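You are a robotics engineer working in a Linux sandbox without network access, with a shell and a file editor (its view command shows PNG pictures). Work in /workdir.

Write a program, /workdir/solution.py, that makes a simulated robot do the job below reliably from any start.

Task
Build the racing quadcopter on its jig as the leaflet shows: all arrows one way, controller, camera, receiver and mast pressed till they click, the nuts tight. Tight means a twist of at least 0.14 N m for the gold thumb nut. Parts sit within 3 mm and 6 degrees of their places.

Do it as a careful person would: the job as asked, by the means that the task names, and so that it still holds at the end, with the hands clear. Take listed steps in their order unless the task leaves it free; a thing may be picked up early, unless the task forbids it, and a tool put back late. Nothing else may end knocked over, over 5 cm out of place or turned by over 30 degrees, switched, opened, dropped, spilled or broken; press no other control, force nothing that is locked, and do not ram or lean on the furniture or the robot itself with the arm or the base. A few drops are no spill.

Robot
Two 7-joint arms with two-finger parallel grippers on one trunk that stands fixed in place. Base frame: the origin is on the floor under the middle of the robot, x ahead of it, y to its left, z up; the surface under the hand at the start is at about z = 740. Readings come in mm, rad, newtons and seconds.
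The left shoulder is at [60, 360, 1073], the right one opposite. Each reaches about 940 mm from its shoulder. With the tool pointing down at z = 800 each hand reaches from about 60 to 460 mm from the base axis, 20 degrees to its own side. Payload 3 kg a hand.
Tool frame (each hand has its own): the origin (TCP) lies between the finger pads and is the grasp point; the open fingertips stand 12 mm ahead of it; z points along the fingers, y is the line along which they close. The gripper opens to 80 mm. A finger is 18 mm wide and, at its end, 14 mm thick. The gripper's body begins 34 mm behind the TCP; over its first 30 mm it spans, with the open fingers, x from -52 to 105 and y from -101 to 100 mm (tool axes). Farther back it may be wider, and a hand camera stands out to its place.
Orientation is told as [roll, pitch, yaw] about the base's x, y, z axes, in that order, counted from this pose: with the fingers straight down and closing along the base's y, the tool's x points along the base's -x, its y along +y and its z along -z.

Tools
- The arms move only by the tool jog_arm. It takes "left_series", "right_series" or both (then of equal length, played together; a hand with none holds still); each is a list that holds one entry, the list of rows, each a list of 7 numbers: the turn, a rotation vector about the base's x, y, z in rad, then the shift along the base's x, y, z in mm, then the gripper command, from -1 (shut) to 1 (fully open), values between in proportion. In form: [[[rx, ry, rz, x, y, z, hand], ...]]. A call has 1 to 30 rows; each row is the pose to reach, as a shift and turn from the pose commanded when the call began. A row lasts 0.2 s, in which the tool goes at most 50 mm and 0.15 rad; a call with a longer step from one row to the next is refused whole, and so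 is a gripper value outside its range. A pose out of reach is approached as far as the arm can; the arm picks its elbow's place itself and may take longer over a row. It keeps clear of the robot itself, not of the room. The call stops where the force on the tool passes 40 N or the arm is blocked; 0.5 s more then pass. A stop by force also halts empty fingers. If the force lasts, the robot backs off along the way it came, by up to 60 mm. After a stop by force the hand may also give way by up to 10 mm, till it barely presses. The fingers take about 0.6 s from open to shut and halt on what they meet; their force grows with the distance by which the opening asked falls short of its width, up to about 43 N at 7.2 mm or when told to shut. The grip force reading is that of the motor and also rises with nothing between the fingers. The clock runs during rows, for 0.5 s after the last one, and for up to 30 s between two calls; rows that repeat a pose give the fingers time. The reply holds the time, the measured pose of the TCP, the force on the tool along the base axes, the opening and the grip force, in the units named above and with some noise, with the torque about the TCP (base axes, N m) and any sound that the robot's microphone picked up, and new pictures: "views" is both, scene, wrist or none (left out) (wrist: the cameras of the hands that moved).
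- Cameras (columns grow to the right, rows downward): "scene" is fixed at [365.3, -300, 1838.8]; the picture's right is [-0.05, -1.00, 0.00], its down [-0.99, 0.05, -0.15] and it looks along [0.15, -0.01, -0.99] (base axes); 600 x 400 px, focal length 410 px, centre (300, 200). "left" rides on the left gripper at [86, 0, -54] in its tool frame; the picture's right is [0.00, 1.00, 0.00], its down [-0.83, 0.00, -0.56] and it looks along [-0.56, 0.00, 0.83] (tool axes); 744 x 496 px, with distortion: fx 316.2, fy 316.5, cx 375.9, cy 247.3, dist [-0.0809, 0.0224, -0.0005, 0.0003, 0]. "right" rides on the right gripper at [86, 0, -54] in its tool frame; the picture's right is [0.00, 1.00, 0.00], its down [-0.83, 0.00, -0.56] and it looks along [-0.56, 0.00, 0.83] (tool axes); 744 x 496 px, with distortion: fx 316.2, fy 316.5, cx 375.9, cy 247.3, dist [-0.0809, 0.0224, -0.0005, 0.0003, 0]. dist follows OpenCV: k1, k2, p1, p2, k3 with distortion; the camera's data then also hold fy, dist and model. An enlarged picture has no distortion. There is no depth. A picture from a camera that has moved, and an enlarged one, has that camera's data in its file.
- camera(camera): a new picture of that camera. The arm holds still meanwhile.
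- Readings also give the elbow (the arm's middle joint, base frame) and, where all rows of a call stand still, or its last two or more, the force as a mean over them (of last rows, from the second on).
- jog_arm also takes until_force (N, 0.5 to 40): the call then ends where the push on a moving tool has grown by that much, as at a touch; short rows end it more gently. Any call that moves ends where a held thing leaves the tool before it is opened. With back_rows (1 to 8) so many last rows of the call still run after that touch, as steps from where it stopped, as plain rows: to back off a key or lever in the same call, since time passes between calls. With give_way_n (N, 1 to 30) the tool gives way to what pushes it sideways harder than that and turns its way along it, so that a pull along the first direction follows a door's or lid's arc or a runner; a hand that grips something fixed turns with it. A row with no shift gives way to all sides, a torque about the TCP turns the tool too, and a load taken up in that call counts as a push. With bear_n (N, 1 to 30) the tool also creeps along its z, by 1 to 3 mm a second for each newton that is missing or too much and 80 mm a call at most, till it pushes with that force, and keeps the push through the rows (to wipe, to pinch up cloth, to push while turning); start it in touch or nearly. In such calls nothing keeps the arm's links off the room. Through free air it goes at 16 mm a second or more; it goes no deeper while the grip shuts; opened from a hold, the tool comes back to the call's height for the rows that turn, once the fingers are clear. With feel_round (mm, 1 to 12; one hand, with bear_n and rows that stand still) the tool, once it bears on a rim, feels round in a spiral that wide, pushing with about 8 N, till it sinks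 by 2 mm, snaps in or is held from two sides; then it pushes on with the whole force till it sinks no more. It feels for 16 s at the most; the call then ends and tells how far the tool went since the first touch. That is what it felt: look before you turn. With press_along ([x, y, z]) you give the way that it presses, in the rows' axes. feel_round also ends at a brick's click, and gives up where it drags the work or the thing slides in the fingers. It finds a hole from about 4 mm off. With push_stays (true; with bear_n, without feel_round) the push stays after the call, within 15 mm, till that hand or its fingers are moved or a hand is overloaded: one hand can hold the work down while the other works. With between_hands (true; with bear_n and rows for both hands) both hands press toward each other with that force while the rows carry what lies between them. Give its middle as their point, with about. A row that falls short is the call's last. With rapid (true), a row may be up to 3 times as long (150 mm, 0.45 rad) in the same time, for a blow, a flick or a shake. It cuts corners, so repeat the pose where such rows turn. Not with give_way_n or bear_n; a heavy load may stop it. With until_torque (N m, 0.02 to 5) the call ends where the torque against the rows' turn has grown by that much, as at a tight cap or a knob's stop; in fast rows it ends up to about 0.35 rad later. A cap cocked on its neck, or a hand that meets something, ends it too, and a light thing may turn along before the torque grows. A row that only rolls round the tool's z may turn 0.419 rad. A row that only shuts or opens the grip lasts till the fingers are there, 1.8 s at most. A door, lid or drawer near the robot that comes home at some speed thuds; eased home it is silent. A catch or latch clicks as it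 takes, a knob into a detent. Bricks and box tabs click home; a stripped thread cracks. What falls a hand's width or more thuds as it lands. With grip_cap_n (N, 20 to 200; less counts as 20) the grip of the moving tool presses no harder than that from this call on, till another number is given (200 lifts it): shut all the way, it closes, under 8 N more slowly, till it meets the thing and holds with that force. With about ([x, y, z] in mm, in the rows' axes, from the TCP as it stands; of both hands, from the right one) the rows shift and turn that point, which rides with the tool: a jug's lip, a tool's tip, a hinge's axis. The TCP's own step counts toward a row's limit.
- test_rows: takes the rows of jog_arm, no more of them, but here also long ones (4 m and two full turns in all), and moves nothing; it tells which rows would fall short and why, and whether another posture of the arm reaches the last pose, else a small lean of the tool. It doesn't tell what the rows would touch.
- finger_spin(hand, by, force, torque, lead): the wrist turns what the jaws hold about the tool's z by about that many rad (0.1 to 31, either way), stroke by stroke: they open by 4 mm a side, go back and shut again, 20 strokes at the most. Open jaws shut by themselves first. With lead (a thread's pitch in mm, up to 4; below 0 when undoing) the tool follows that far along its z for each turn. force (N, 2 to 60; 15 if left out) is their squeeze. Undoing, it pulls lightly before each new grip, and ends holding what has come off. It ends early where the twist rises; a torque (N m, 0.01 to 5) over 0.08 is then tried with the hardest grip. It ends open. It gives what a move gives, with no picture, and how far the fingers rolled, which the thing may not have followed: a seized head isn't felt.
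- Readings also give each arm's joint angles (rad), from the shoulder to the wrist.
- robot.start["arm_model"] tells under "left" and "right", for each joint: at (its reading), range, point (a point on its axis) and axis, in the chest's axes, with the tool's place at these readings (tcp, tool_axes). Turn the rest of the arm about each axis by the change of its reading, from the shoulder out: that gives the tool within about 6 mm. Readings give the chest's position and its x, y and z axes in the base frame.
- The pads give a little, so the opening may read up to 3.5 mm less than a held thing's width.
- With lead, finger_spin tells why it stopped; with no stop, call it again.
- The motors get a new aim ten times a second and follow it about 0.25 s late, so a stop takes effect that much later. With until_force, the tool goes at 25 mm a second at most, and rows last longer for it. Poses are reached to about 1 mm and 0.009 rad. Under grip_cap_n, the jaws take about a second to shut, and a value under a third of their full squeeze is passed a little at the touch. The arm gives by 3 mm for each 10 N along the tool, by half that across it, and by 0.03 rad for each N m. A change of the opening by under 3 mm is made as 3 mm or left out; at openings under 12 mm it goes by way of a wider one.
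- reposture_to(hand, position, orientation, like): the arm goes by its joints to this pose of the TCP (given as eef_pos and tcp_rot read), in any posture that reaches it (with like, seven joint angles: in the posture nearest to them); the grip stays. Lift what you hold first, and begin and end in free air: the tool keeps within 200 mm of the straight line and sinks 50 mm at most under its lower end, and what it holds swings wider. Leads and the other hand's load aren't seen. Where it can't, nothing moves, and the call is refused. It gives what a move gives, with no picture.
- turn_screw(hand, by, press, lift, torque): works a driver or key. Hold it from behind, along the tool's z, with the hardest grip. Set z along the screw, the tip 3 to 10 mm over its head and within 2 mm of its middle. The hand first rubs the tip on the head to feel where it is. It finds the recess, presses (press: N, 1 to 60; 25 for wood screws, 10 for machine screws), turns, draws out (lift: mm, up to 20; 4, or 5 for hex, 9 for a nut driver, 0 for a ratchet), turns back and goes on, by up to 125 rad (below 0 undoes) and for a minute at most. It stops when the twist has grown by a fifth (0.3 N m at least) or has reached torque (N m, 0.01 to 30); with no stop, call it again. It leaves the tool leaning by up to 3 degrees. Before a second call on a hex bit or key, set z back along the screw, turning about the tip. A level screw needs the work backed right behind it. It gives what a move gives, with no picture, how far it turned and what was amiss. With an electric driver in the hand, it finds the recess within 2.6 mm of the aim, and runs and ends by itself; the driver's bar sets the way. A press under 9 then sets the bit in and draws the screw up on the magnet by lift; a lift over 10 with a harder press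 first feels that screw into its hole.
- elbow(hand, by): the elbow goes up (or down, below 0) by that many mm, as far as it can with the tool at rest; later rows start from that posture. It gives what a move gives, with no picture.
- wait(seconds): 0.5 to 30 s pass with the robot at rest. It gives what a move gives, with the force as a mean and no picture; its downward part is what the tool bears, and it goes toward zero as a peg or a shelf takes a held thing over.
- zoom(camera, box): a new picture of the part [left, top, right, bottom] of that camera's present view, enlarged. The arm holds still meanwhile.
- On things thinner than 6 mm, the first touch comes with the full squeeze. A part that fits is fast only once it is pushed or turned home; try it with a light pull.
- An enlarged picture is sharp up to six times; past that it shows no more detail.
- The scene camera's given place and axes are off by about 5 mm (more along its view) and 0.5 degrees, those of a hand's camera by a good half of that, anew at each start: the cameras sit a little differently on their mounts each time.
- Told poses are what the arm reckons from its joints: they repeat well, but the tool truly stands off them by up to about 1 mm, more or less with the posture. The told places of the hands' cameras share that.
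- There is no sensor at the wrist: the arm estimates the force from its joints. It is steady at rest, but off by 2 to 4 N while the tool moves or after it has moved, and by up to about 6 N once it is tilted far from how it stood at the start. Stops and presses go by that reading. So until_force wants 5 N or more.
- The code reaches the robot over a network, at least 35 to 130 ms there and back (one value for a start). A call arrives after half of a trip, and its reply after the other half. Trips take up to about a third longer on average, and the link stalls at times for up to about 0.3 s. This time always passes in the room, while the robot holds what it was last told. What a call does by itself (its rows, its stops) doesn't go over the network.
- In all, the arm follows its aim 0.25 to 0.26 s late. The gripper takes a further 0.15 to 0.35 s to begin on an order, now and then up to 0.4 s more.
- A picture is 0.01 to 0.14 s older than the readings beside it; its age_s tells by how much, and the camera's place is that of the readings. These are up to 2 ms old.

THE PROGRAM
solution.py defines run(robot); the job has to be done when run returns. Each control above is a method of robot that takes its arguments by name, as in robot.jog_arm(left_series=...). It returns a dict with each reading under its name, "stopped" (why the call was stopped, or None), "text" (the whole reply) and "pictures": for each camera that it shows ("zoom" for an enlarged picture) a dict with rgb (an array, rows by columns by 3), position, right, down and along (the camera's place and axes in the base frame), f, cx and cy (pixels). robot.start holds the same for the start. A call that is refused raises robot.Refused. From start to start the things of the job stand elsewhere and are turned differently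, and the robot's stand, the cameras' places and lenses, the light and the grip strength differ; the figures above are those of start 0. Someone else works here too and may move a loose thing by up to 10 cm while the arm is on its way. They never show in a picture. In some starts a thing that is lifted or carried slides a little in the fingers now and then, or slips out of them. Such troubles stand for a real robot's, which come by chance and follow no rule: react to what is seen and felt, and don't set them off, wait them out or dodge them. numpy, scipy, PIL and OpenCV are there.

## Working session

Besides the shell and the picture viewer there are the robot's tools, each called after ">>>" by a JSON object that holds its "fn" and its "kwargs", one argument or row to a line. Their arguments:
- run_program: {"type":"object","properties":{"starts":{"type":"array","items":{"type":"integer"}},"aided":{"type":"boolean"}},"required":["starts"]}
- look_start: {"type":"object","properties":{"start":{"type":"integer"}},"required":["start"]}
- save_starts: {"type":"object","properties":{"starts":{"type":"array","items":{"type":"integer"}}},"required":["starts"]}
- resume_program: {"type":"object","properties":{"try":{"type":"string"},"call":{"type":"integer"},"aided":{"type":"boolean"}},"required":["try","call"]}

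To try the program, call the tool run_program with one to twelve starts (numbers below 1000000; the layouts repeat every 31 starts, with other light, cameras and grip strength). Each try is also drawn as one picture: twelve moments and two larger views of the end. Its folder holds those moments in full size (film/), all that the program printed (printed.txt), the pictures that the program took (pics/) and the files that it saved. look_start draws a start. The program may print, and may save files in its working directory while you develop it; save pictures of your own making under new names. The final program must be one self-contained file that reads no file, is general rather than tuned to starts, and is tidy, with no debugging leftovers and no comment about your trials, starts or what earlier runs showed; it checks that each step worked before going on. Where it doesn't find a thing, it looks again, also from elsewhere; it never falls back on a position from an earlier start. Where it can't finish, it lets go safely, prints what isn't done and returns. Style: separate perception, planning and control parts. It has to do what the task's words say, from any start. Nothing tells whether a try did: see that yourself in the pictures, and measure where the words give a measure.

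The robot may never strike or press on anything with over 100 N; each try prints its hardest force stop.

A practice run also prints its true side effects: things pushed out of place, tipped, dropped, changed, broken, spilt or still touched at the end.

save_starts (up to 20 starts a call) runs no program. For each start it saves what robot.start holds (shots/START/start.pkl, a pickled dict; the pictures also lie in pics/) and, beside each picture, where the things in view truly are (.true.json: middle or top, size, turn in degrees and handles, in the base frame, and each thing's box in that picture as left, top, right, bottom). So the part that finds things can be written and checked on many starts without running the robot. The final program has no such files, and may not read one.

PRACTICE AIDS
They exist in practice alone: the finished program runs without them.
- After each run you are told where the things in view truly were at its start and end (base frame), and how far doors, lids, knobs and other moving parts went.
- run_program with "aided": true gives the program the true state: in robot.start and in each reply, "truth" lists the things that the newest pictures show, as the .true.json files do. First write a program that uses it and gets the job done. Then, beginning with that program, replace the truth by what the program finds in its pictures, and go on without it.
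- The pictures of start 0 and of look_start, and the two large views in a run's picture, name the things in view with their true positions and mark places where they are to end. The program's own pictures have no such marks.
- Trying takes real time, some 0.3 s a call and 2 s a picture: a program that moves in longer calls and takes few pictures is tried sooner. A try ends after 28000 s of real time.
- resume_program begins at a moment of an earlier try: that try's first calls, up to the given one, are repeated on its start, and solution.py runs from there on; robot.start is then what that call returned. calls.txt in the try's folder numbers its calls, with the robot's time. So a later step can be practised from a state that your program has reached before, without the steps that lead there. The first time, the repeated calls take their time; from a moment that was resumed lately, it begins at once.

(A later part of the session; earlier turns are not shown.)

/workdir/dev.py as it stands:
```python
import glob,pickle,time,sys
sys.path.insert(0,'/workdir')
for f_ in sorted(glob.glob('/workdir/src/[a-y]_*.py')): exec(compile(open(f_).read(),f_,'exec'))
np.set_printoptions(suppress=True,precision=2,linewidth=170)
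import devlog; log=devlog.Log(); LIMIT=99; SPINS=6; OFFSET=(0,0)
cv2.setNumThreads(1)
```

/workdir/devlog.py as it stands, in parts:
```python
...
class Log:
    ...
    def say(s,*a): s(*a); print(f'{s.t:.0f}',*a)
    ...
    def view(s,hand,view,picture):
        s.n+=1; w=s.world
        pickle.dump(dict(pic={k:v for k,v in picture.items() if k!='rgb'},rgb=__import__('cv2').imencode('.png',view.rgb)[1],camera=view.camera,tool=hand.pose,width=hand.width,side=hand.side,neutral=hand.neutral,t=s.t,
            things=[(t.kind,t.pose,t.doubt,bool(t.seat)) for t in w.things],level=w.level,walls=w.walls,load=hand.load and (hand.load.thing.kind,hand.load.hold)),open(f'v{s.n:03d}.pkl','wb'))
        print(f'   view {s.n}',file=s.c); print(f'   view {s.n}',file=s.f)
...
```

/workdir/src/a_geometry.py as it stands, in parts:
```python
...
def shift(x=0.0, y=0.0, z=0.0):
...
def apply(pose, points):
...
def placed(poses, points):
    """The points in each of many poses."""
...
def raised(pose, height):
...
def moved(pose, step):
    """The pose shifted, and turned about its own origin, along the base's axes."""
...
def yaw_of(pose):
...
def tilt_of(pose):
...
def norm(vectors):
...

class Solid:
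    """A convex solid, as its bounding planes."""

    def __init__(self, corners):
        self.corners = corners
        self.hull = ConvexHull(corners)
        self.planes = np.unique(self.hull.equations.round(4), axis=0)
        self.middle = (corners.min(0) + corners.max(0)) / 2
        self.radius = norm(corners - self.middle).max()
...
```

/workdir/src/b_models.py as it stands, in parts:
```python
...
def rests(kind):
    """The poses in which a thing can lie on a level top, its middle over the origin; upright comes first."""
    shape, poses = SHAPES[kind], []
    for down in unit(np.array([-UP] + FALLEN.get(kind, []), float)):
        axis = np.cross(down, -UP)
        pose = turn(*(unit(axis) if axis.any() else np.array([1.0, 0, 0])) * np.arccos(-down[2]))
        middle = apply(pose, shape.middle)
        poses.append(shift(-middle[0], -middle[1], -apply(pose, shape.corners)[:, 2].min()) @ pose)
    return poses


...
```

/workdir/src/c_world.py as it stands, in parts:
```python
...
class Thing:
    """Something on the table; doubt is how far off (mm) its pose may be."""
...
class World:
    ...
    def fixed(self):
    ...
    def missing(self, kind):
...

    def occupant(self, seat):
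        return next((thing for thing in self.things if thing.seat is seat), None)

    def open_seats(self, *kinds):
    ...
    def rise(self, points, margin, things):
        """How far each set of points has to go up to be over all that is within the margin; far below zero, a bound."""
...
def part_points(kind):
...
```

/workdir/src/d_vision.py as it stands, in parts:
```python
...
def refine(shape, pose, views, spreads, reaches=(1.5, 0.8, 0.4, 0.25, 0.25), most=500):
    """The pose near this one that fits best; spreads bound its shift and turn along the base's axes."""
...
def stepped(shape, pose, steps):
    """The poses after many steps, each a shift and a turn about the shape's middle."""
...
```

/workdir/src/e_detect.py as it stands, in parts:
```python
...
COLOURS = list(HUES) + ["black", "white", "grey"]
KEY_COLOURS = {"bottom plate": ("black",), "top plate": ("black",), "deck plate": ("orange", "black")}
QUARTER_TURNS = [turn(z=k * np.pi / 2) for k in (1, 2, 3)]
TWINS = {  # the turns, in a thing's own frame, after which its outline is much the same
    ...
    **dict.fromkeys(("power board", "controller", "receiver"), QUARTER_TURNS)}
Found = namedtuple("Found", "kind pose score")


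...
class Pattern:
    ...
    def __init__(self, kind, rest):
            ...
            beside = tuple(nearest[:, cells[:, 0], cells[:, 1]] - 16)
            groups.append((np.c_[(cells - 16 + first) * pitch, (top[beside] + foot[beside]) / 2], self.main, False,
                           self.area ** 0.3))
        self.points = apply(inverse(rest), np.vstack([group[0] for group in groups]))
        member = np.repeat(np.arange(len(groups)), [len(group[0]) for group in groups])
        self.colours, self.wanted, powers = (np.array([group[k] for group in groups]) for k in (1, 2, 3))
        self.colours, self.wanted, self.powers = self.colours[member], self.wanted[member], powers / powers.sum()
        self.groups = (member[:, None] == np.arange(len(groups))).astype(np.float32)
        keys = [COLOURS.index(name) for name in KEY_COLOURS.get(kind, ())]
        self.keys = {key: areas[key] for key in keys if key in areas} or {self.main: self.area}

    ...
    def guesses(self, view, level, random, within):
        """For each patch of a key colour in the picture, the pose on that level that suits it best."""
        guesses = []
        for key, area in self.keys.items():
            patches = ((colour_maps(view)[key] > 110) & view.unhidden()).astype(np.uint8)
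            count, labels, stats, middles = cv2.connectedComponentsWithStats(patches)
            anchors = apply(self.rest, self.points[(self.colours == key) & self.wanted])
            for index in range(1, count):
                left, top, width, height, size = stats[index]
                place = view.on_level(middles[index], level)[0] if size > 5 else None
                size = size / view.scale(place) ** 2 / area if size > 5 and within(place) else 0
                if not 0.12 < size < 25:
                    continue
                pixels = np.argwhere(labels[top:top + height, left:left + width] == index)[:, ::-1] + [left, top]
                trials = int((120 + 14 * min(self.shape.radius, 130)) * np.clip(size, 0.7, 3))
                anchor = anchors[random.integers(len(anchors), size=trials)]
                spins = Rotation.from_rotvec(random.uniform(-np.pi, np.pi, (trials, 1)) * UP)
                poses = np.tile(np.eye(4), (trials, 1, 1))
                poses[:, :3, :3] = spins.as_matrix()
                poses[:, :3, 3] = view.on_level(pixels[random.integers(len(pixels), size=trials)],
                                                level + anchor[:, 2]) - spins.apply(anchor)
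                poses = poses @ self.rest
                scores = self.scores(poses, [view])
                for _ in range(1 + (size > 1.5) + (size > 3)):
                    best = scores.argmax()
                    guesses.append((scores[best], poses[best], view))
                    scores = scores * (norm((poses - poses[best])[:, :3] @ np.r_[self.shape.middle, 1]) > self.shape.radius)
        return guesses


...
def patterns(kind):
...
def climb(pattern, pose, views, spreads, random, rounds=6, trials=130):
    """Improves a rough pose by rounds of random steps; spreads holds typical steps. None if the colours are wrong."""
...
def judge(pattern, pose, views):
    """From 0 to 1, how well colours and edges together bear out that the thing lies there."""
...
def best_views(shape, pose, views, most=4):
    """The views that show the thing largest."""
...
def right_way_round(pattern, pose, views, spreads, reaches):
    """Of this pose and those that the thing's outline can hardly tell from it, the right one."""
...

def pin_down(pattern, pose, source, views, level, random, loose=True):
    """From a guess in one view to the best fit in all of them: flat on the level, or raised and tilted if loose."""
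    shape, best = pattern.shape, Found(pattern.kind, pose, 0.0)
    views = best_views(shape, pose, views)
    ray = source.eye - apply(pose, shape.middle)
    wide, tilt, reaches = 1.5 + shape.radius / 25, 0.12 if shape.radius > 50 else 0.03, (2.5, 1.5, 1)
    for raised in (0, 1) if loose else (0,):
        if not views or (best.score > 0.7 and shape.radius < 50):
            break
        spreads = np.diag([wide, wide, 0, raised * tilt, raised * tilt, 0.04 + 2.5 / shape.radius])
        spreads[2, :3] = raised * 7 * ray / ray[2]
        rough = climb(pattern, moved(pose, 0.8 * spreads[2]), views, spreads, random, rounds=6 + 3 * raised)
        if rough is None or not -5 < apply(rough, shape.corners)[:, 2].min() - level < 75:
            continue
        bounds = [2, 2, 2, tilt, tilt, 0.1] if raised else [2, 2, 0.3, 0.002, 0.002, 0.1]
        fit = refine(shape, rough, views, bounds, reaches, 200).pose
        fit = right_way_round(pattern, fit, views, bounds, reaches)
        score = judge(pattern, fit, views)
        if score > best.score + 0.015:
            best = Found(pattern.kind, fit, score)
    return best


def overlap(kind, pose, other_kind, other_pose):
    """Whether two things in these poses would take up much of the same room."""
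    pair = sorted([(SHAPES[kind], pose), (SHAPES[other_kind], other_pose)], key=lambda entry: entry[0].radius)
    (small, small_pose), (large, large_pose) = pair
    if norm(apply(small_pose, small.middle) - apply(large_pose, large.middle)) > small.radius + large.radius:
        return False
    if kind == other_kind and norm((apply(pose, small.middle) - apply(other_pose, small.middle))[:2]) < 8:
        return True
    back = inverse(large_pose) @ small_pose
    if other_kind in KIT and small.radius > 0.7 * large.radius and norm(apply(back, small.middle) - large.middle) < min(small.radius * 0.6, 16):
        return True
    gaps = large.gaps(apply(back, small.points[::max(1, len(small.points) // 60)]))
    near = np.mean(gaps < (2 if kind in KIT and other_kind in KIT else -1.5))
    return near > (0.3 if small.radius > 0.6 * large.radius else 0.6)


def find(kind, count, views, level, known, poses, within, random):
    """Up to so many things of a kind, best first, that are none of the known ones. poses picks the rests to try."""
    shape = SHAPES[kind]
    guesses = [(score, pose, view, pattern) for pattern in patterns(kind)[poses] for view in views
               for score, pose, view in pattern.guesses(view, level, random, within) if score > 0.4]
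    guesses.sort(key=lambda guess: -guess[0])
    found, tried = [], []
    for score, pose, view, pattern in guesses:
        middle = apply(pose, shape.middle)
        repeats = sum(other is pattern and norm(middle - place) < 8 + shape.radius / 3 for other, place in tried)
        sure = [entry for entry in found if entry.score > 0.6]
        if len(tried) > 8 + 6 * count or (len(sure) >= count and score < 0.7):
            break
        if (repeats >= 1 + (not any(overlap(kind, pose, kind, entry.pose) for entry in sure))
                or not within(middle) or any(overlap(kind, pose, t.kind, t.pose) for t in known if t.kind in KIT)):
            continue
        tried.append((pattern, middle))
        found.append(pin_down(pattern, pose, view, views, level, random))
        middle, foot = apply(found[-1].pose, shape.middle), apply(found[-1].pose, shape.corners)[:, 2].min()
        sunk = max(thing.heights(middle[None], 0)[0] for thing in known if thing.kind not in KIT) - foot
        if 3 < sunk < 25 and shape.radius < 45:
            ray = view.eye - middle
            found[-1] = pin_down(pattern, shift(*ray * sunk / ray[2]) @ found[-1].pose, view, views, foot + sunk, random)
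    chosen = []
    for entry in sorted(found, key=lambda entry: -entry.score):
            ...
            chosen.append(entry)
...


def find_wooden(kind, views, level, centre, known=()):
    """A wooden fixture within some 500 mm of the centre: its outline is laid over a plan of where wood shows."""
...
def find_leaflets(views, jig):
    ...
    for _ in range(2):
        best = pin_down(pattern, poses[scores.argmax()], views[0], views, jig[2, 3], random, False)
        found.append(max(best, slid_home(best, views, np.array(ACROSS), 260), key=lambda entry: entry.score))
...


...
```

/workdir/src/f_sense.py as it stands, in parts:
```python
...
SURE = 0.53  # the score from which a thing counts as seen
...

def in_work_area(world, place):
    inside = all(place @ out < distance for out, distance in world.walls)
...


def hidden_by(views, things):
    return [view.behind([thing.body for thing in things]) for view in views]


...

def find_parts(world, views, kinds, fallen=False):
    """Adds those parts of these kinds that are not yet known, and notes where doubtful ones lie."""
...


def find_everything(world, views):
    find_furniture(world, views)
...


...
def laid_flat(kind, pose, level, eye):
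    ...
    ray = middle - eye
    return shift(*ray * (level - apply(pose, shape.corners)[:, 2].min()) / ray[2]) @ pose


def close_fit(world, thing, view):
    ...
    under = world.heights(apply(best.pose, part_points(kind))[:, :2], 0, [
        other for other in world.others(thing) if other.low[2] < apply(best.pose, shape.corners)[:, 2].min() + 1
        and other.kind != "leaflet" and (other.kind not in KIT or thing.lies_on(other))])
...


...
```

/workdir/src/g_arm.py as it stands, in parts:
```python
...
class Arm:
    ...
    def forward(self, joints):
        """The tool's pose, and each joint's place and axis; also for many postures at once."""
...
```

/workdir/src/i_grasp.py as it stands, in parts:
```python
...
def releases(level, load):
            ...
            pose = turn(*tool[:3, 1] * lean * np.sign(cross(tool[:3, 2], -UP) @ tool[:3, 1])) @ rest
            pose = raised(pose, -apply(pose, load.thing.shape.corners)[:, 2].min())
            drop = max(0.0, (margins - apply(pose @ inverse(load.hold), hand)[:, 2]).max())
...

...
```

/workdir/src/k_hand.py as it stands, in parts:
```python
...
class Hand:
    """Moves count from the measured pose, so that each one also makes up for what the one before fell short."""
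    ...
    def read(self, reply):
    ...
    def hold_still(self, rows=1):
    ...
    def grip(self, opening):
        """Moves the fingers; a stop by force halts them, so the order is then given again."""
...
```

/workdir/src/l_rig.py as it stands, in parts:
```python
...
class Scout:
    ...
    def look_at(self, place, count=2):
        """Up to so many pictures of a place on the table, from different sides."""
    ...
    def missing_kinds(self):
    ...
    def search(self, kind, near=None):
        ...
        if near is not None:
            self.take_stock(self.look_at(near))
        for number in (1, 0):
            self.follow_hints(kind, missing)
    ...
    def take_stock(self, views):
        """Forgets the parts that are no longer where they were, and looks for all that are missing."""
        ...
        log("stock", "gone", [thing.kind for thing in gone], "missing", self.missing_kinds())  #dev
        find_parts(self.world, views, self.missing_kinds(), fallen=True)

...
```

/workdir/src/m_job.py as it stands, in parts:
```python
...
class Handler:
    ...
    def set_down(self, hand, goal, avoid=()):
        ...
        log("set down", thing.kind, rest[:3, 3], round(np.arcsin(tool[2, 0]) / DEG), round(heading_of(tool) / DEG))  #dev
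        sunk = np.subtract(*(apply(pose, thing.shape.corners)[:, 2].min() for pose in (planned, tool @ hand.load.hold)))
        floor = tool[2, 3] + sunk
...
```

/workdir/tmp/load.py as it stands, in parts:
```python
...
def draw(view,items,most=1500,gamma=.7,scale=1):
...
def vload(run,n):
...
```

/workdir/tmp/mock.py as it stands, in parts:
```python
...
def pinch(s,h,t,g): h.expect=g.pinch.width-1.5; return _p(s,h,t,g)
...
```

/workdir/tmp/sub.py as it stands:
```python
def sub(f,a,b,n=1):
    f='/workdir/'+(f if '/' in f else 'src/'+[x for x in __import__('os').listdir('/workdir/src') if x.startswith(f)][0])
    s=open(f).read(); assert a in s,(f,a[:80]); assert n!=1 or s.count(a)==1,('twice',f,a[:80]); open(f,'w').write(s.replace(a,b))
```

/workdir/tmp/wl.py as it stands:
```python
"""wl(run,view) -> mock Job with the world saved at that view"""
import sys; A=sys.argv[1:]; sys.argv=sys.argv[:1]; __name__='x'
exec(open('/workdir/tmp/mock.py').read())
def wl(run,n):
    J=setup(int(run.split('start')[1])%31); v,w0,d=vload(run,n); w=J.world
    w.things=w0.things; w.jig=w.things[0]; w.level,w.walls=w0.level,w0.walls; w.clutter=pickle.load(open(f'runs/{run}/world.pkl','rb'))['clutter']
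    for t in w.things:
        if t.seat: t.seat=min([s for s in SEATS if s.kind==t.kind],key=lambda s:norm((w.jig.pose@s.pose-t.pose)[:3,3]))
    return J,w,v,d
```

```bash
cd /workdir; python3 - <<'E'
import sys; sys.path.insert(0,'tmp')
from sub import sub
s=open('src/e_detect.py').read()
i=s.index('def pin_down('); j=s.index('def overlap(')
s=s[:i]+'''def pin_down(pattern, pose, source, views, random, tilts):
    """From a guess in one view to the best fit in all of them.

    There is one attempt for each of the tilts, which tells how far the thing may lean; with 0 it keeps its height too.
    """
    shape, best = pattern.shape, Found(pattern.kind, pose, 0.0)
    views, ray = best_views(shape, pose, views), source.eye - apply(pose, shape.middle)
    wide, reaches = 1.5 + shape.radius / 25, (2.5, 1.5, 1)
    for tilt in tilts:
        if not views or (best.score > 0.7 and shape.radius < 50):
            break
        spreads = np.diag([wide, wide, 0, tilt, tilt, 0.04 + 2.5 / shape.radius])
        spreads[2, :3] = bool(tilt) * 7 * ray / ray[2]
        rough = climb(pattern, moved(pose, 0.8 * spreads[2]), views, spreads, random, rounds=9 if tilt else 6)
        if rough is None:
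            continue
        bounds = [2, 2, 2, tilt, tilt, 0.1] if tilt else [2, 2, 0.3, 0.002, 0.002, 0.1]
        fit = right_way_round(pattern, refine(shape, rough, views, bounds, reaches, 200).pose, views, bounds, reaches)
        score = judge(pattern, fit, views)
        if score > best.score + 0.015 and lowest(shape, fit) > lowest(shape, pose) - 5 - 2 * tilt * shape.radius:
            best = Found(pattern.kind, fit, score)
    return best


'''+s[j:]
i=s.index('def find(kind'); j=s.index('def find_wooden(')
s=s[:i]+'''def distinct(entries, known):
    """The best of the finds that clash neither with each other nor with a known thing, best first."""
    chosen = []
    for entry in sorted(entries, key=lambda entry: -entry.score):
        if not any(overlap(entry.kind, entry.pose, other.kind, other.pose) for other in chosen + known):
            chosen.append(entry)
    return chosen


def floating(world, kind, poses):
    """For each pose, whether the part would hang in the air."""
    return world.rise(placed(poses, part_points(kind)[::3]), WIDE, world.things) < -8


def lifted(world, guess, views):
    """A guess from one view, moved along the line of sight to the height at which all the views agree best."""
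    shape, ray = guess.pattern.shape, guess.view.eye - apply(guess.pose, guess.pattern.shape.middle)
    heights = world.level - lowest(shape, guess.pose) + np.arange(0, 80, 3)
    poses = stepped(shape, guess.pose, np.outer(heights, np.r_[ray / ray[2], 0, 0, 0]))
    scores = guess.pattern.scores(poses, views) * ~floating(world, guess.pattern.kind, poses)
    return guess._replace(score=scores.max(), pose=poses[scores.argmax()])


def first_guesses(world, kind, views, tumbled):
    """Rough poses for the parts of a kind that the colours suggest, best first."""
    regions = [(world.level, world.in_work_area)]
    regions += [(world.level + 45, lambda place: norm((place - world.jig.middle)[:2]) < 150)] * tumbled
    guesses = [guess for pattern in patterns(kind)[:None if tumbled else USUAL_RESTS.get(kind, 1)] for view in views
               for level, within in regions for guess in pattern.guesses(view, level, world.random, within) if guess.score > 0.4]
    guesses = [lifted(world, guess, views) if tumbled else guess for guess in guesses]
    return sorted(guesses, key=lambda guess: -guess.score)


def find(world, kind, views, tumbled):
    """Finds of a kind that are none of the known things. A part that has tumbled may lie on any side, aslant, and high up."""
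    shape, count, found, tried = SHAPES[kind], world.missing(kind), [], []
    tilts = (0, 0.12 if shape.radius > 50 else 0.03) + (0.3,) * tumbled
    for score, pose, view, pattern in first_guesses(world, kind, views, tumbled):
        middle = apply(pose, shape.middle)
        repeats = sum(other is pattern and norm(middle - place) < 8 + shape.radius / 3 for other, place in tried)
        sure = [entry for entry in found if entry.score > 0.6]
        if len(tried) > 8 + 6 * count or (len(sure) >= count and score < 0.7):
            break
        if (repeats >= 1 + (not any(overlap(kind, pose, kind, entry.pose) for entry in sure)) or not world.in_work_area(middle)
                or any(overlap(kind, pose, thing.kind, thing.pose) for thing in world.things if thing.kind in KIT)):
            continue
        tried.append((pattern, middle))
        entry = pin_down(pattern, pose, view, views, world.random, tilts)
        middle = apply(entry.pose, shape.middle)
        fixtures = [thing for thing in world.things if thing.kind not in KIT]
        sunk = world.heights(middle[None], 0, fixtures)[0] - lowest(shape, entry.pose)
        if 3 < sunk < 25 and shape.radius < 45 and not tumbled:
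            ray = view.eye - middle
            entry = pin_down(pattern, shift(*ray * sunk / ray[2]) @ entry.pose, view, views, world.random, tilts)
        unusual = patterns(kind).index(pattern) >= USUAL_RESTS.get(kind, 1)
        if lowest(shape, entry.pose) > world.level - 5 and not (tumbled and floating(world, kind, entry.pose[None])[0]):
            found.append(entry._replace(score=entry.score - 0.08 * unusual))
    return found


'''+s[j:]
open('src/e_detect.py','w').write(s)
sub('e_','''Found = namedtuple("Found", "kind pose score")
''','''USUAL_RESTS = {"camera": 3, "standoff": 2}  # how many of their rests these parts are often found in; the others stand upright
Guess = namedtuple("Guess", "score pose view pattern")
Found = namedtuple("Found", "kind pose score")
''')
sub('e_','guesses.append((scores[best], poses[best], view))','guesses.append(Guess(scores[best], poses[best], view, self))')
sub('e_','views[0], views, jig[2, 3], random, False)','views[0], views, random, [0])')
sub('a_','''class Solid:''','''def lowest(shape, pose):
    return apply(pose, shape.corners)[:, 2].min()


class Solid:''')
sub('c_','''    def occupant(self''','''    def in_work_area(self, place):
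        x, y, _ = place - self.jig.middle
        return -450 < x < 420 and abs(y) < 560 and all(place @ out < distance for out, distance in self.walls)

    def occupant(self''')
s=open('src/f_sense.py').read()
i=s.index('def in_work_area('); j=s.index('def hidden_by(')
s=s[:i]+s[j:]
i=s.index('def find_parts('); j=s.index('def find_everything(')
s=s[:i]+'''def find_parts(world, views, kinds, tumbled=False):
    """Adds those parts of these kinds that are not yet known, and notes where doubtful ones lie."""
    views = hidden_by(views, [thing for thing in world.things if thing.kind == "leaflet" or "plate" in thing.kind and not thing.seat])
    for kind in kinds:
        for _ in range(2):
            count = world.missing(kind)
            entries = distinct(find(world, kind, views, False), world.things) if count else []
            if tumbled and sum(entry.score > 0.72 for entry in entries) < count:
                entries = distinct(entries + find(world, kind, views, True), world.things)
            for entry in entries[:count]:
                log("found", kind, apply(entry.pose, SHAPES[kind].middle).round(), round(entry.score, 2), round(tilt_of(entry.pose) / DEG))  #dev
                if entry.score > SURE:
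                    world.things.append(Thing(kind, entry.pose, 2.0))
                    views = hidden_by(views, world.things[-1:]) if "plate" in kind else views
                elif entry.score > 0.3:
                    world.hints.append(entry)


'''+s[j:]
s=s.replace("apply(pose, shape.corners)[:, 2].min()","lowest(shape, pose)").replace("apply(best.pose, shape.corners)[:, 2].min()","lowest(shape, best.pose)")
open('src/f_sense.py','w').write(s)
sub('l_','self.missing_kinds(), fallen=True)','self.missing_kinds(), tumbled=True)')
sub('l_','''            self.take_stock(self.look_at(near))
''','''            top = self.world.heights(near[None, :2], ROOMY, [thing for thing in self.world.fixed() if thing.kind != "leaflet"])
            self.take_stock(self.look_at(np.r_[near[:2], min(top[0], self.world.level + 70)], 3))
''')
sub('i_','raised(pose, -apply(pose, load.thing.shape.corners)[:, 2].min())','raised(pose, -lowest(load.thing.shape, pose))')
sub('b_','-apply(pose, shape.corners)[:, 2].min())','-lowest(shape, pose))')
sub('m_','sunk = np.subtract(*(apply(pose, thing.shape.corners)[:, 2].min() for pose in (planned, tool @ hand.load.hold)))','sunk = lowest(thing.shape, planned) - lowest(thing.shape, tool @ hand.load.hold)')
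E
grep -n "\[:, 2\].min()" src/*.py | cut -c1-140
cat > tmp/fd.py <<'E'
"""re-run the tumbled finder: python3 tmp/fd.py RUN views.."""
exec(open('/workdir/tmp/wl.py').read())
run=A[0]; ns=[int(a) for a in A[1:]]
J,w,v,d=wl(run,ns[0]); vs=[vload(run,n)[0] for n in ns]
log=print; t0=time.time(); k=len(w.things)
find_parts(w,vs,J.scout.missing_kinds(),True); print(time.time()-t0)
cv2.imwrite('tmp/o.png',np.hstack([cv2.resize(draw(v,[t.body for t in w.things[k:]],400),(620,414)) for v in vs[:3]]))
E
export OMP_NUM_THREADS=1; python3 tmp/fd.py 021_start95 109 111 110; (python3 tmp/ev.py $(seq 0 2 30) > tmp/m0.txt 2>&1 & python3 tmp/ev.py $(seq 1 2 29) > tmp/m1.txt 2>&1; wait); cat tmp/m0.txt tmp/m1.txt | cut -c1-250
```

```text
src/a_geometry.py:159:    return apply(pose, shape.corners)[:, 2].min()
src/h_route.py:88:        if norm(poses[:, :3, 3] - line).max() > 150 or poses[:, 2, 3].min() < line[:, 2].min() - 35:
found top plate [ 660. -198.  801.] 0.63 148
1.90510892868042
0 13s ['OFF bottom plate [865.0, 10.0, 773.0] d8 tilt10 yaw0', 'nuts-1'] []
2 14s [] []
4 14s [] []
6 15s [] []
8 15s [] []
10 15s ['OFF standoff [726.0, 248.0, 749.0] d4 tilt12 yaw0'] []
12 14s [] []
14 13s [] []
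16 18s [] []
18 14s [] []
20 15s ['EXTRA standoff [347. -23. 755.]'] []
22 14s [] []
24 15s [] []
26 14s [] []
28 15s [] []
30 13s ['OFF camera [366.0, -354.0, 749.0] d2 tilt76 yaw4'] []
1 12s [] []
3 13s [] []
5 12s [] []
7 14s [] []
9 13s ['OFF camera [937.0, -480.0, 749.0] d15 tilt87 yaw7'] []
11 15s ['MISS power board [934.0, -501.0, 744.0] tilt0'] [('power board', 0.5), ('power board', 0.5)]
13 16s [] []
15 16s [] []
17 15s [] []
19 15s [] []
21 16s ['OFF camera [564.0, -486.0, 749.0] d3 tilt11 yaw3'] []
23 13s [] []
25 14s [] []
27 14s [] []
29 14s [] []
```

```bash
cd /workdir; cat > tmp/fd2.py <<'E'
exec(open('/workdir/tmp/wl.py').read())
run=A[0]; kind=A[1]; ns=[int(a) for a in A[2:]]
J,w,v,d=wl(run,ns[0]); vs=[vload(run,n)[0] for n in ns]; sh=SHAPES[kind]
vs=hidden_by(vs,[t for t in w.things if t.kind=='leaflet'])
ims=[]
for g in first_guesses(w,kind,vs,True)[:10]:
    e=pin_down(g.pattern,g.pose,g.view,vs,w.random,(0,.12,.3))
    print(round(g.score,2),patterns(kind).index(g.pattern),vs.index(g.view),apply(g.pose,sh.middle),round(yaw_of(g.pose)/DEG),'->',round(e.score,2),apply(e.pose,sh.middle),round(yaw_of(e.pose)/DEG),round(tilt_of(e.pose)/DEG),g.pattern.scores(e.pose[None],vs),floating(w,kind,e.pose[None]),[t.kind for t in w.things if overlap(kind,e.pose,t.kind,t.pose)],[t.kind for t in w.things if overlap(kind,g.pose,t.kind,t.pose)])
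E
export OMP_NUM_THREADS=1; python3 tmp/fd2.py 021_start95 'top plate' 109 111 110
```

```text
0.85 2 0 [ 667.81 -187.25  779.41] 87 -> 0.67 [ 661.63 -191.59  794.65] 88 167 [0.84] [False] [] []
0.79 1 0 [ 675.29 -188.86  761.41] 79 -> 0.52 [ 667.14 -190.95  775.21] 80 171 [0.79] [False] [] []
0.78 1 1 [756.56 237.49 746.41] 59 -> 0.18 [748.89 234.73 752.45] 64 169 [0.55] [False] [] []
0.77 1 0 [ 669.54 -191.53  788.41] 75 -> 0.7 [ 659.34 -195.74  800.56] -93 171 [0.8] [False] [] []
0.77 2 1 [ 648.74 -186.18  818.41] 81 -> 0.62 [ 656.67 -193.34  804.96] 83 166 [0.8] [False] [] []
0.76 1 1 [ 651.16 -193.92  788.41] -107 -> 0.42 [ 651.64 -193.48  788.42] -106 169 [0.75] [False] [] []
0.75 2 0 [ 683.87 -178.25  746.41] 83 -> 0.61 [ 664.85 -189.88  786.49] 97 149 [0.85] [False] [] []
0.73 1 1 [ 664.14 -156.53  758.41] -155 -> 0.28 [ 660.96 -163.92  775.99] -152 156 [0.75] [False] [] []
0.72 1 2 [1034.18 -385.27  764.41] -138 -> 0.26 [ 972.08 -397.99  812.79] -142 154 [0.68] [False] [] []
0.7 1 1 [ 652.35 -234.78  752.41] -56 -> 0.32 [ 654.35 -223.53  755.75] -67 154 [0.71] [False] [] []
```

```bash
cd /workdir; python3 - <<'E'
import sys; sys.path.insert(0,'tmp')
from sub import sub
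sub('e_','''def first_guesses(world, kind, views, tumbled):
    """Rough poses for the parts of a kind that the colours suggest, best first."""''','''def first_guesses(world, lying, views, tumbled):
    """Rough poses in which the colours suggest one of these patterns, best first."""''')
sub('e_','''for pattern in patterns(kind)[:None if tumbled else USUAL_RESTS.get(kind, 1)] for view in views
               for level, within in regions for guess in''','''for pattern, view, (level, within) in itertools.product(lying, views, regions)
               for guess in''')
sub('e_','''def find(world, kind, views, tumbled):
    """Finds of a kind that are none of the known things. A part that has tumbled may lie on any side, aslant, and high up."""
''','''def find(world, lying, views, tumbled):
    """Finds of one kind's patterns that are none of the known things. A part that has tumbled may lie aslant and high up."""
    kind = lying[0].kind
''')
sub('e_','first_guesses(world, kind, views, tumbled):','first_guesses(world, lying, views, tumbled):')
sub('e_','if len(tried) > 8 + 6 * count or','if len(tried) > (2 if tumbled else 8) + 6 * count or')
sub('f_','''distinct(find(world, kind, views, False), world.things) if count else []''','''distinct(find(world, patterns(kind)[:USUAL_RESTS.get(kind, 1)], views, False), world.things) if count else []''')
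sub('f_','''distinct(entries + find(world, kind, views, True), world.things)''','''distinct(sum((find(world, [pattern], views, True) for pattern in patterns(kind)), entries), world.things)''')
sub('e_','''KEY_COLOURS = {"bottom plate": ("black",), "top plate": ("black",), "deck plate": ("orange", "black")}
''','')
sub('e_','''        keys = [COLOURS.index(name) for name in KEY_COLOURS.get(kind, ())]
''','''        keys = [COLOURS.index(name) for name in ("orange", "black") if "plate" in kind]
''')
s=open('tmp/fd2.py').read().replace("for g in first_guesses(w,kind,vs,True)[:10]:","for g in sum([first_guesses(w,[p],vs,True)[:5] for p in patterns(kind)],[]):"); open('tmp/fd2.py','w').write(s)
E
export OMP_NUM_THREADS=1; python3 tmp/fd2.py 021_start95 'top plate' 109 111 110 | head -5;  python3 tmp/fd.py 021_start95 109 111 110
```

```text
0.83 0 0 [ 657.43 -197.63  811.94] -91 -> 0.72 [ 656.63 -196.86  816.08] -91 2 [0.83] [False] [] []
0.72 0 1 [ 657.85 -208.35  790.94] -80 -> 0.72 [ 656.69 -196.84  815.69] -91 3 [0.83] [False] [] ['controller']
0.71 0 1 [ 646.59 -213.57  787.94] -70 -> 0.67 [ 657.61 -196.21  807.31] -92 18 [0.87] [False] [] ['bottom plate', 'deck plate']
0.71 0 0 [ 644.16 -204.2   811.94] -76 -> 0.73 [ 656.49 -196.92  816.66] -91 2 [0.83] [False] [] []
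0.68 0 0 [ 658.4  -216.52  781.94] -73 -> 0.37 [ 666.2  -210.34  781.93] -85 0 [0.7] [False] [] ['bottom plate', 'deck plate']
found top plate [ 657. -197.  816.] 0.72 3
3.5649068355560303
```

```bash
cd /workdir; cat >> dev.py <<'E'
def inject(first,last,p=1.0,near=130):
    """drop each of the parts for seats first..last once, near the build"""
    import os
    rng=np.random.default_rng(int(os.getcwd().split('start')[-1])+int(os.getcwd().split('runs/')[-1][:3])); done=set(); plain=Hand.reposture
    def reposture(h,pose,joints):
        w=log.world; k=20-len(w.open_seats())
        if h.load and first<=k<=last and k not in done and h.load.thing.kind==SEATS[k].kind and norm((pose[:3,3]-w.jig.middle)[:2])<near:
            way=np.linspace(h.joints,joints,30); P=h.arm.forward(way)[0]; ok=np.flatnonzero(norm((P[:,:3,3]-w.jig.middle)[:,:2])<near)
            done.add(k)
            if len(ok) and rng.random()<p:
                i=rng.choice(ok); plain(h,P[i],way[i]); load,h.load=h.load,None; h.grip(min(80,load.pinch.width+14)); h.hold_still(3); log.say('inject',load.thing.kind,h.pose[:3,3].round()); raise Dropped
        return plain(h,pose,joints)
    Hand.reposture=reposture
_Job=Job
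class Proxy:
    def __init__(s,r): s.r=r
    def __getattr__(s,k):
        a=getattr(s.r,k)
        if k not in('camera','zoom'): return a
        def f(**kw):
            x=a(**kw); log.seen=x.get('truth'); return x
        return f
Job=lambda robot:_Job(Proxy(robot))
E
sed -i "s/neutral=hand.neutral,t=s.t,/neutral=hand.neutral,t=s.t,truth=s.seen,/" devlog.py
cat > solution.py <<'E'
exec(open('/workdir/dev.py').read())
SPINS=0
import os
n=int(os.getcwd().split('start')[-1])
a,b={111:(0,3),112:(0,3),113:(2,5),114:(4,7),115:(5,8),116:(6,9),117:(7,10),118:(8,11),119:(10,14),120:(13,16),121:(14,19),122:(17,19)}[n]
inject(a,b); LIMIT=b+1
E
```

```text
(no output)
```

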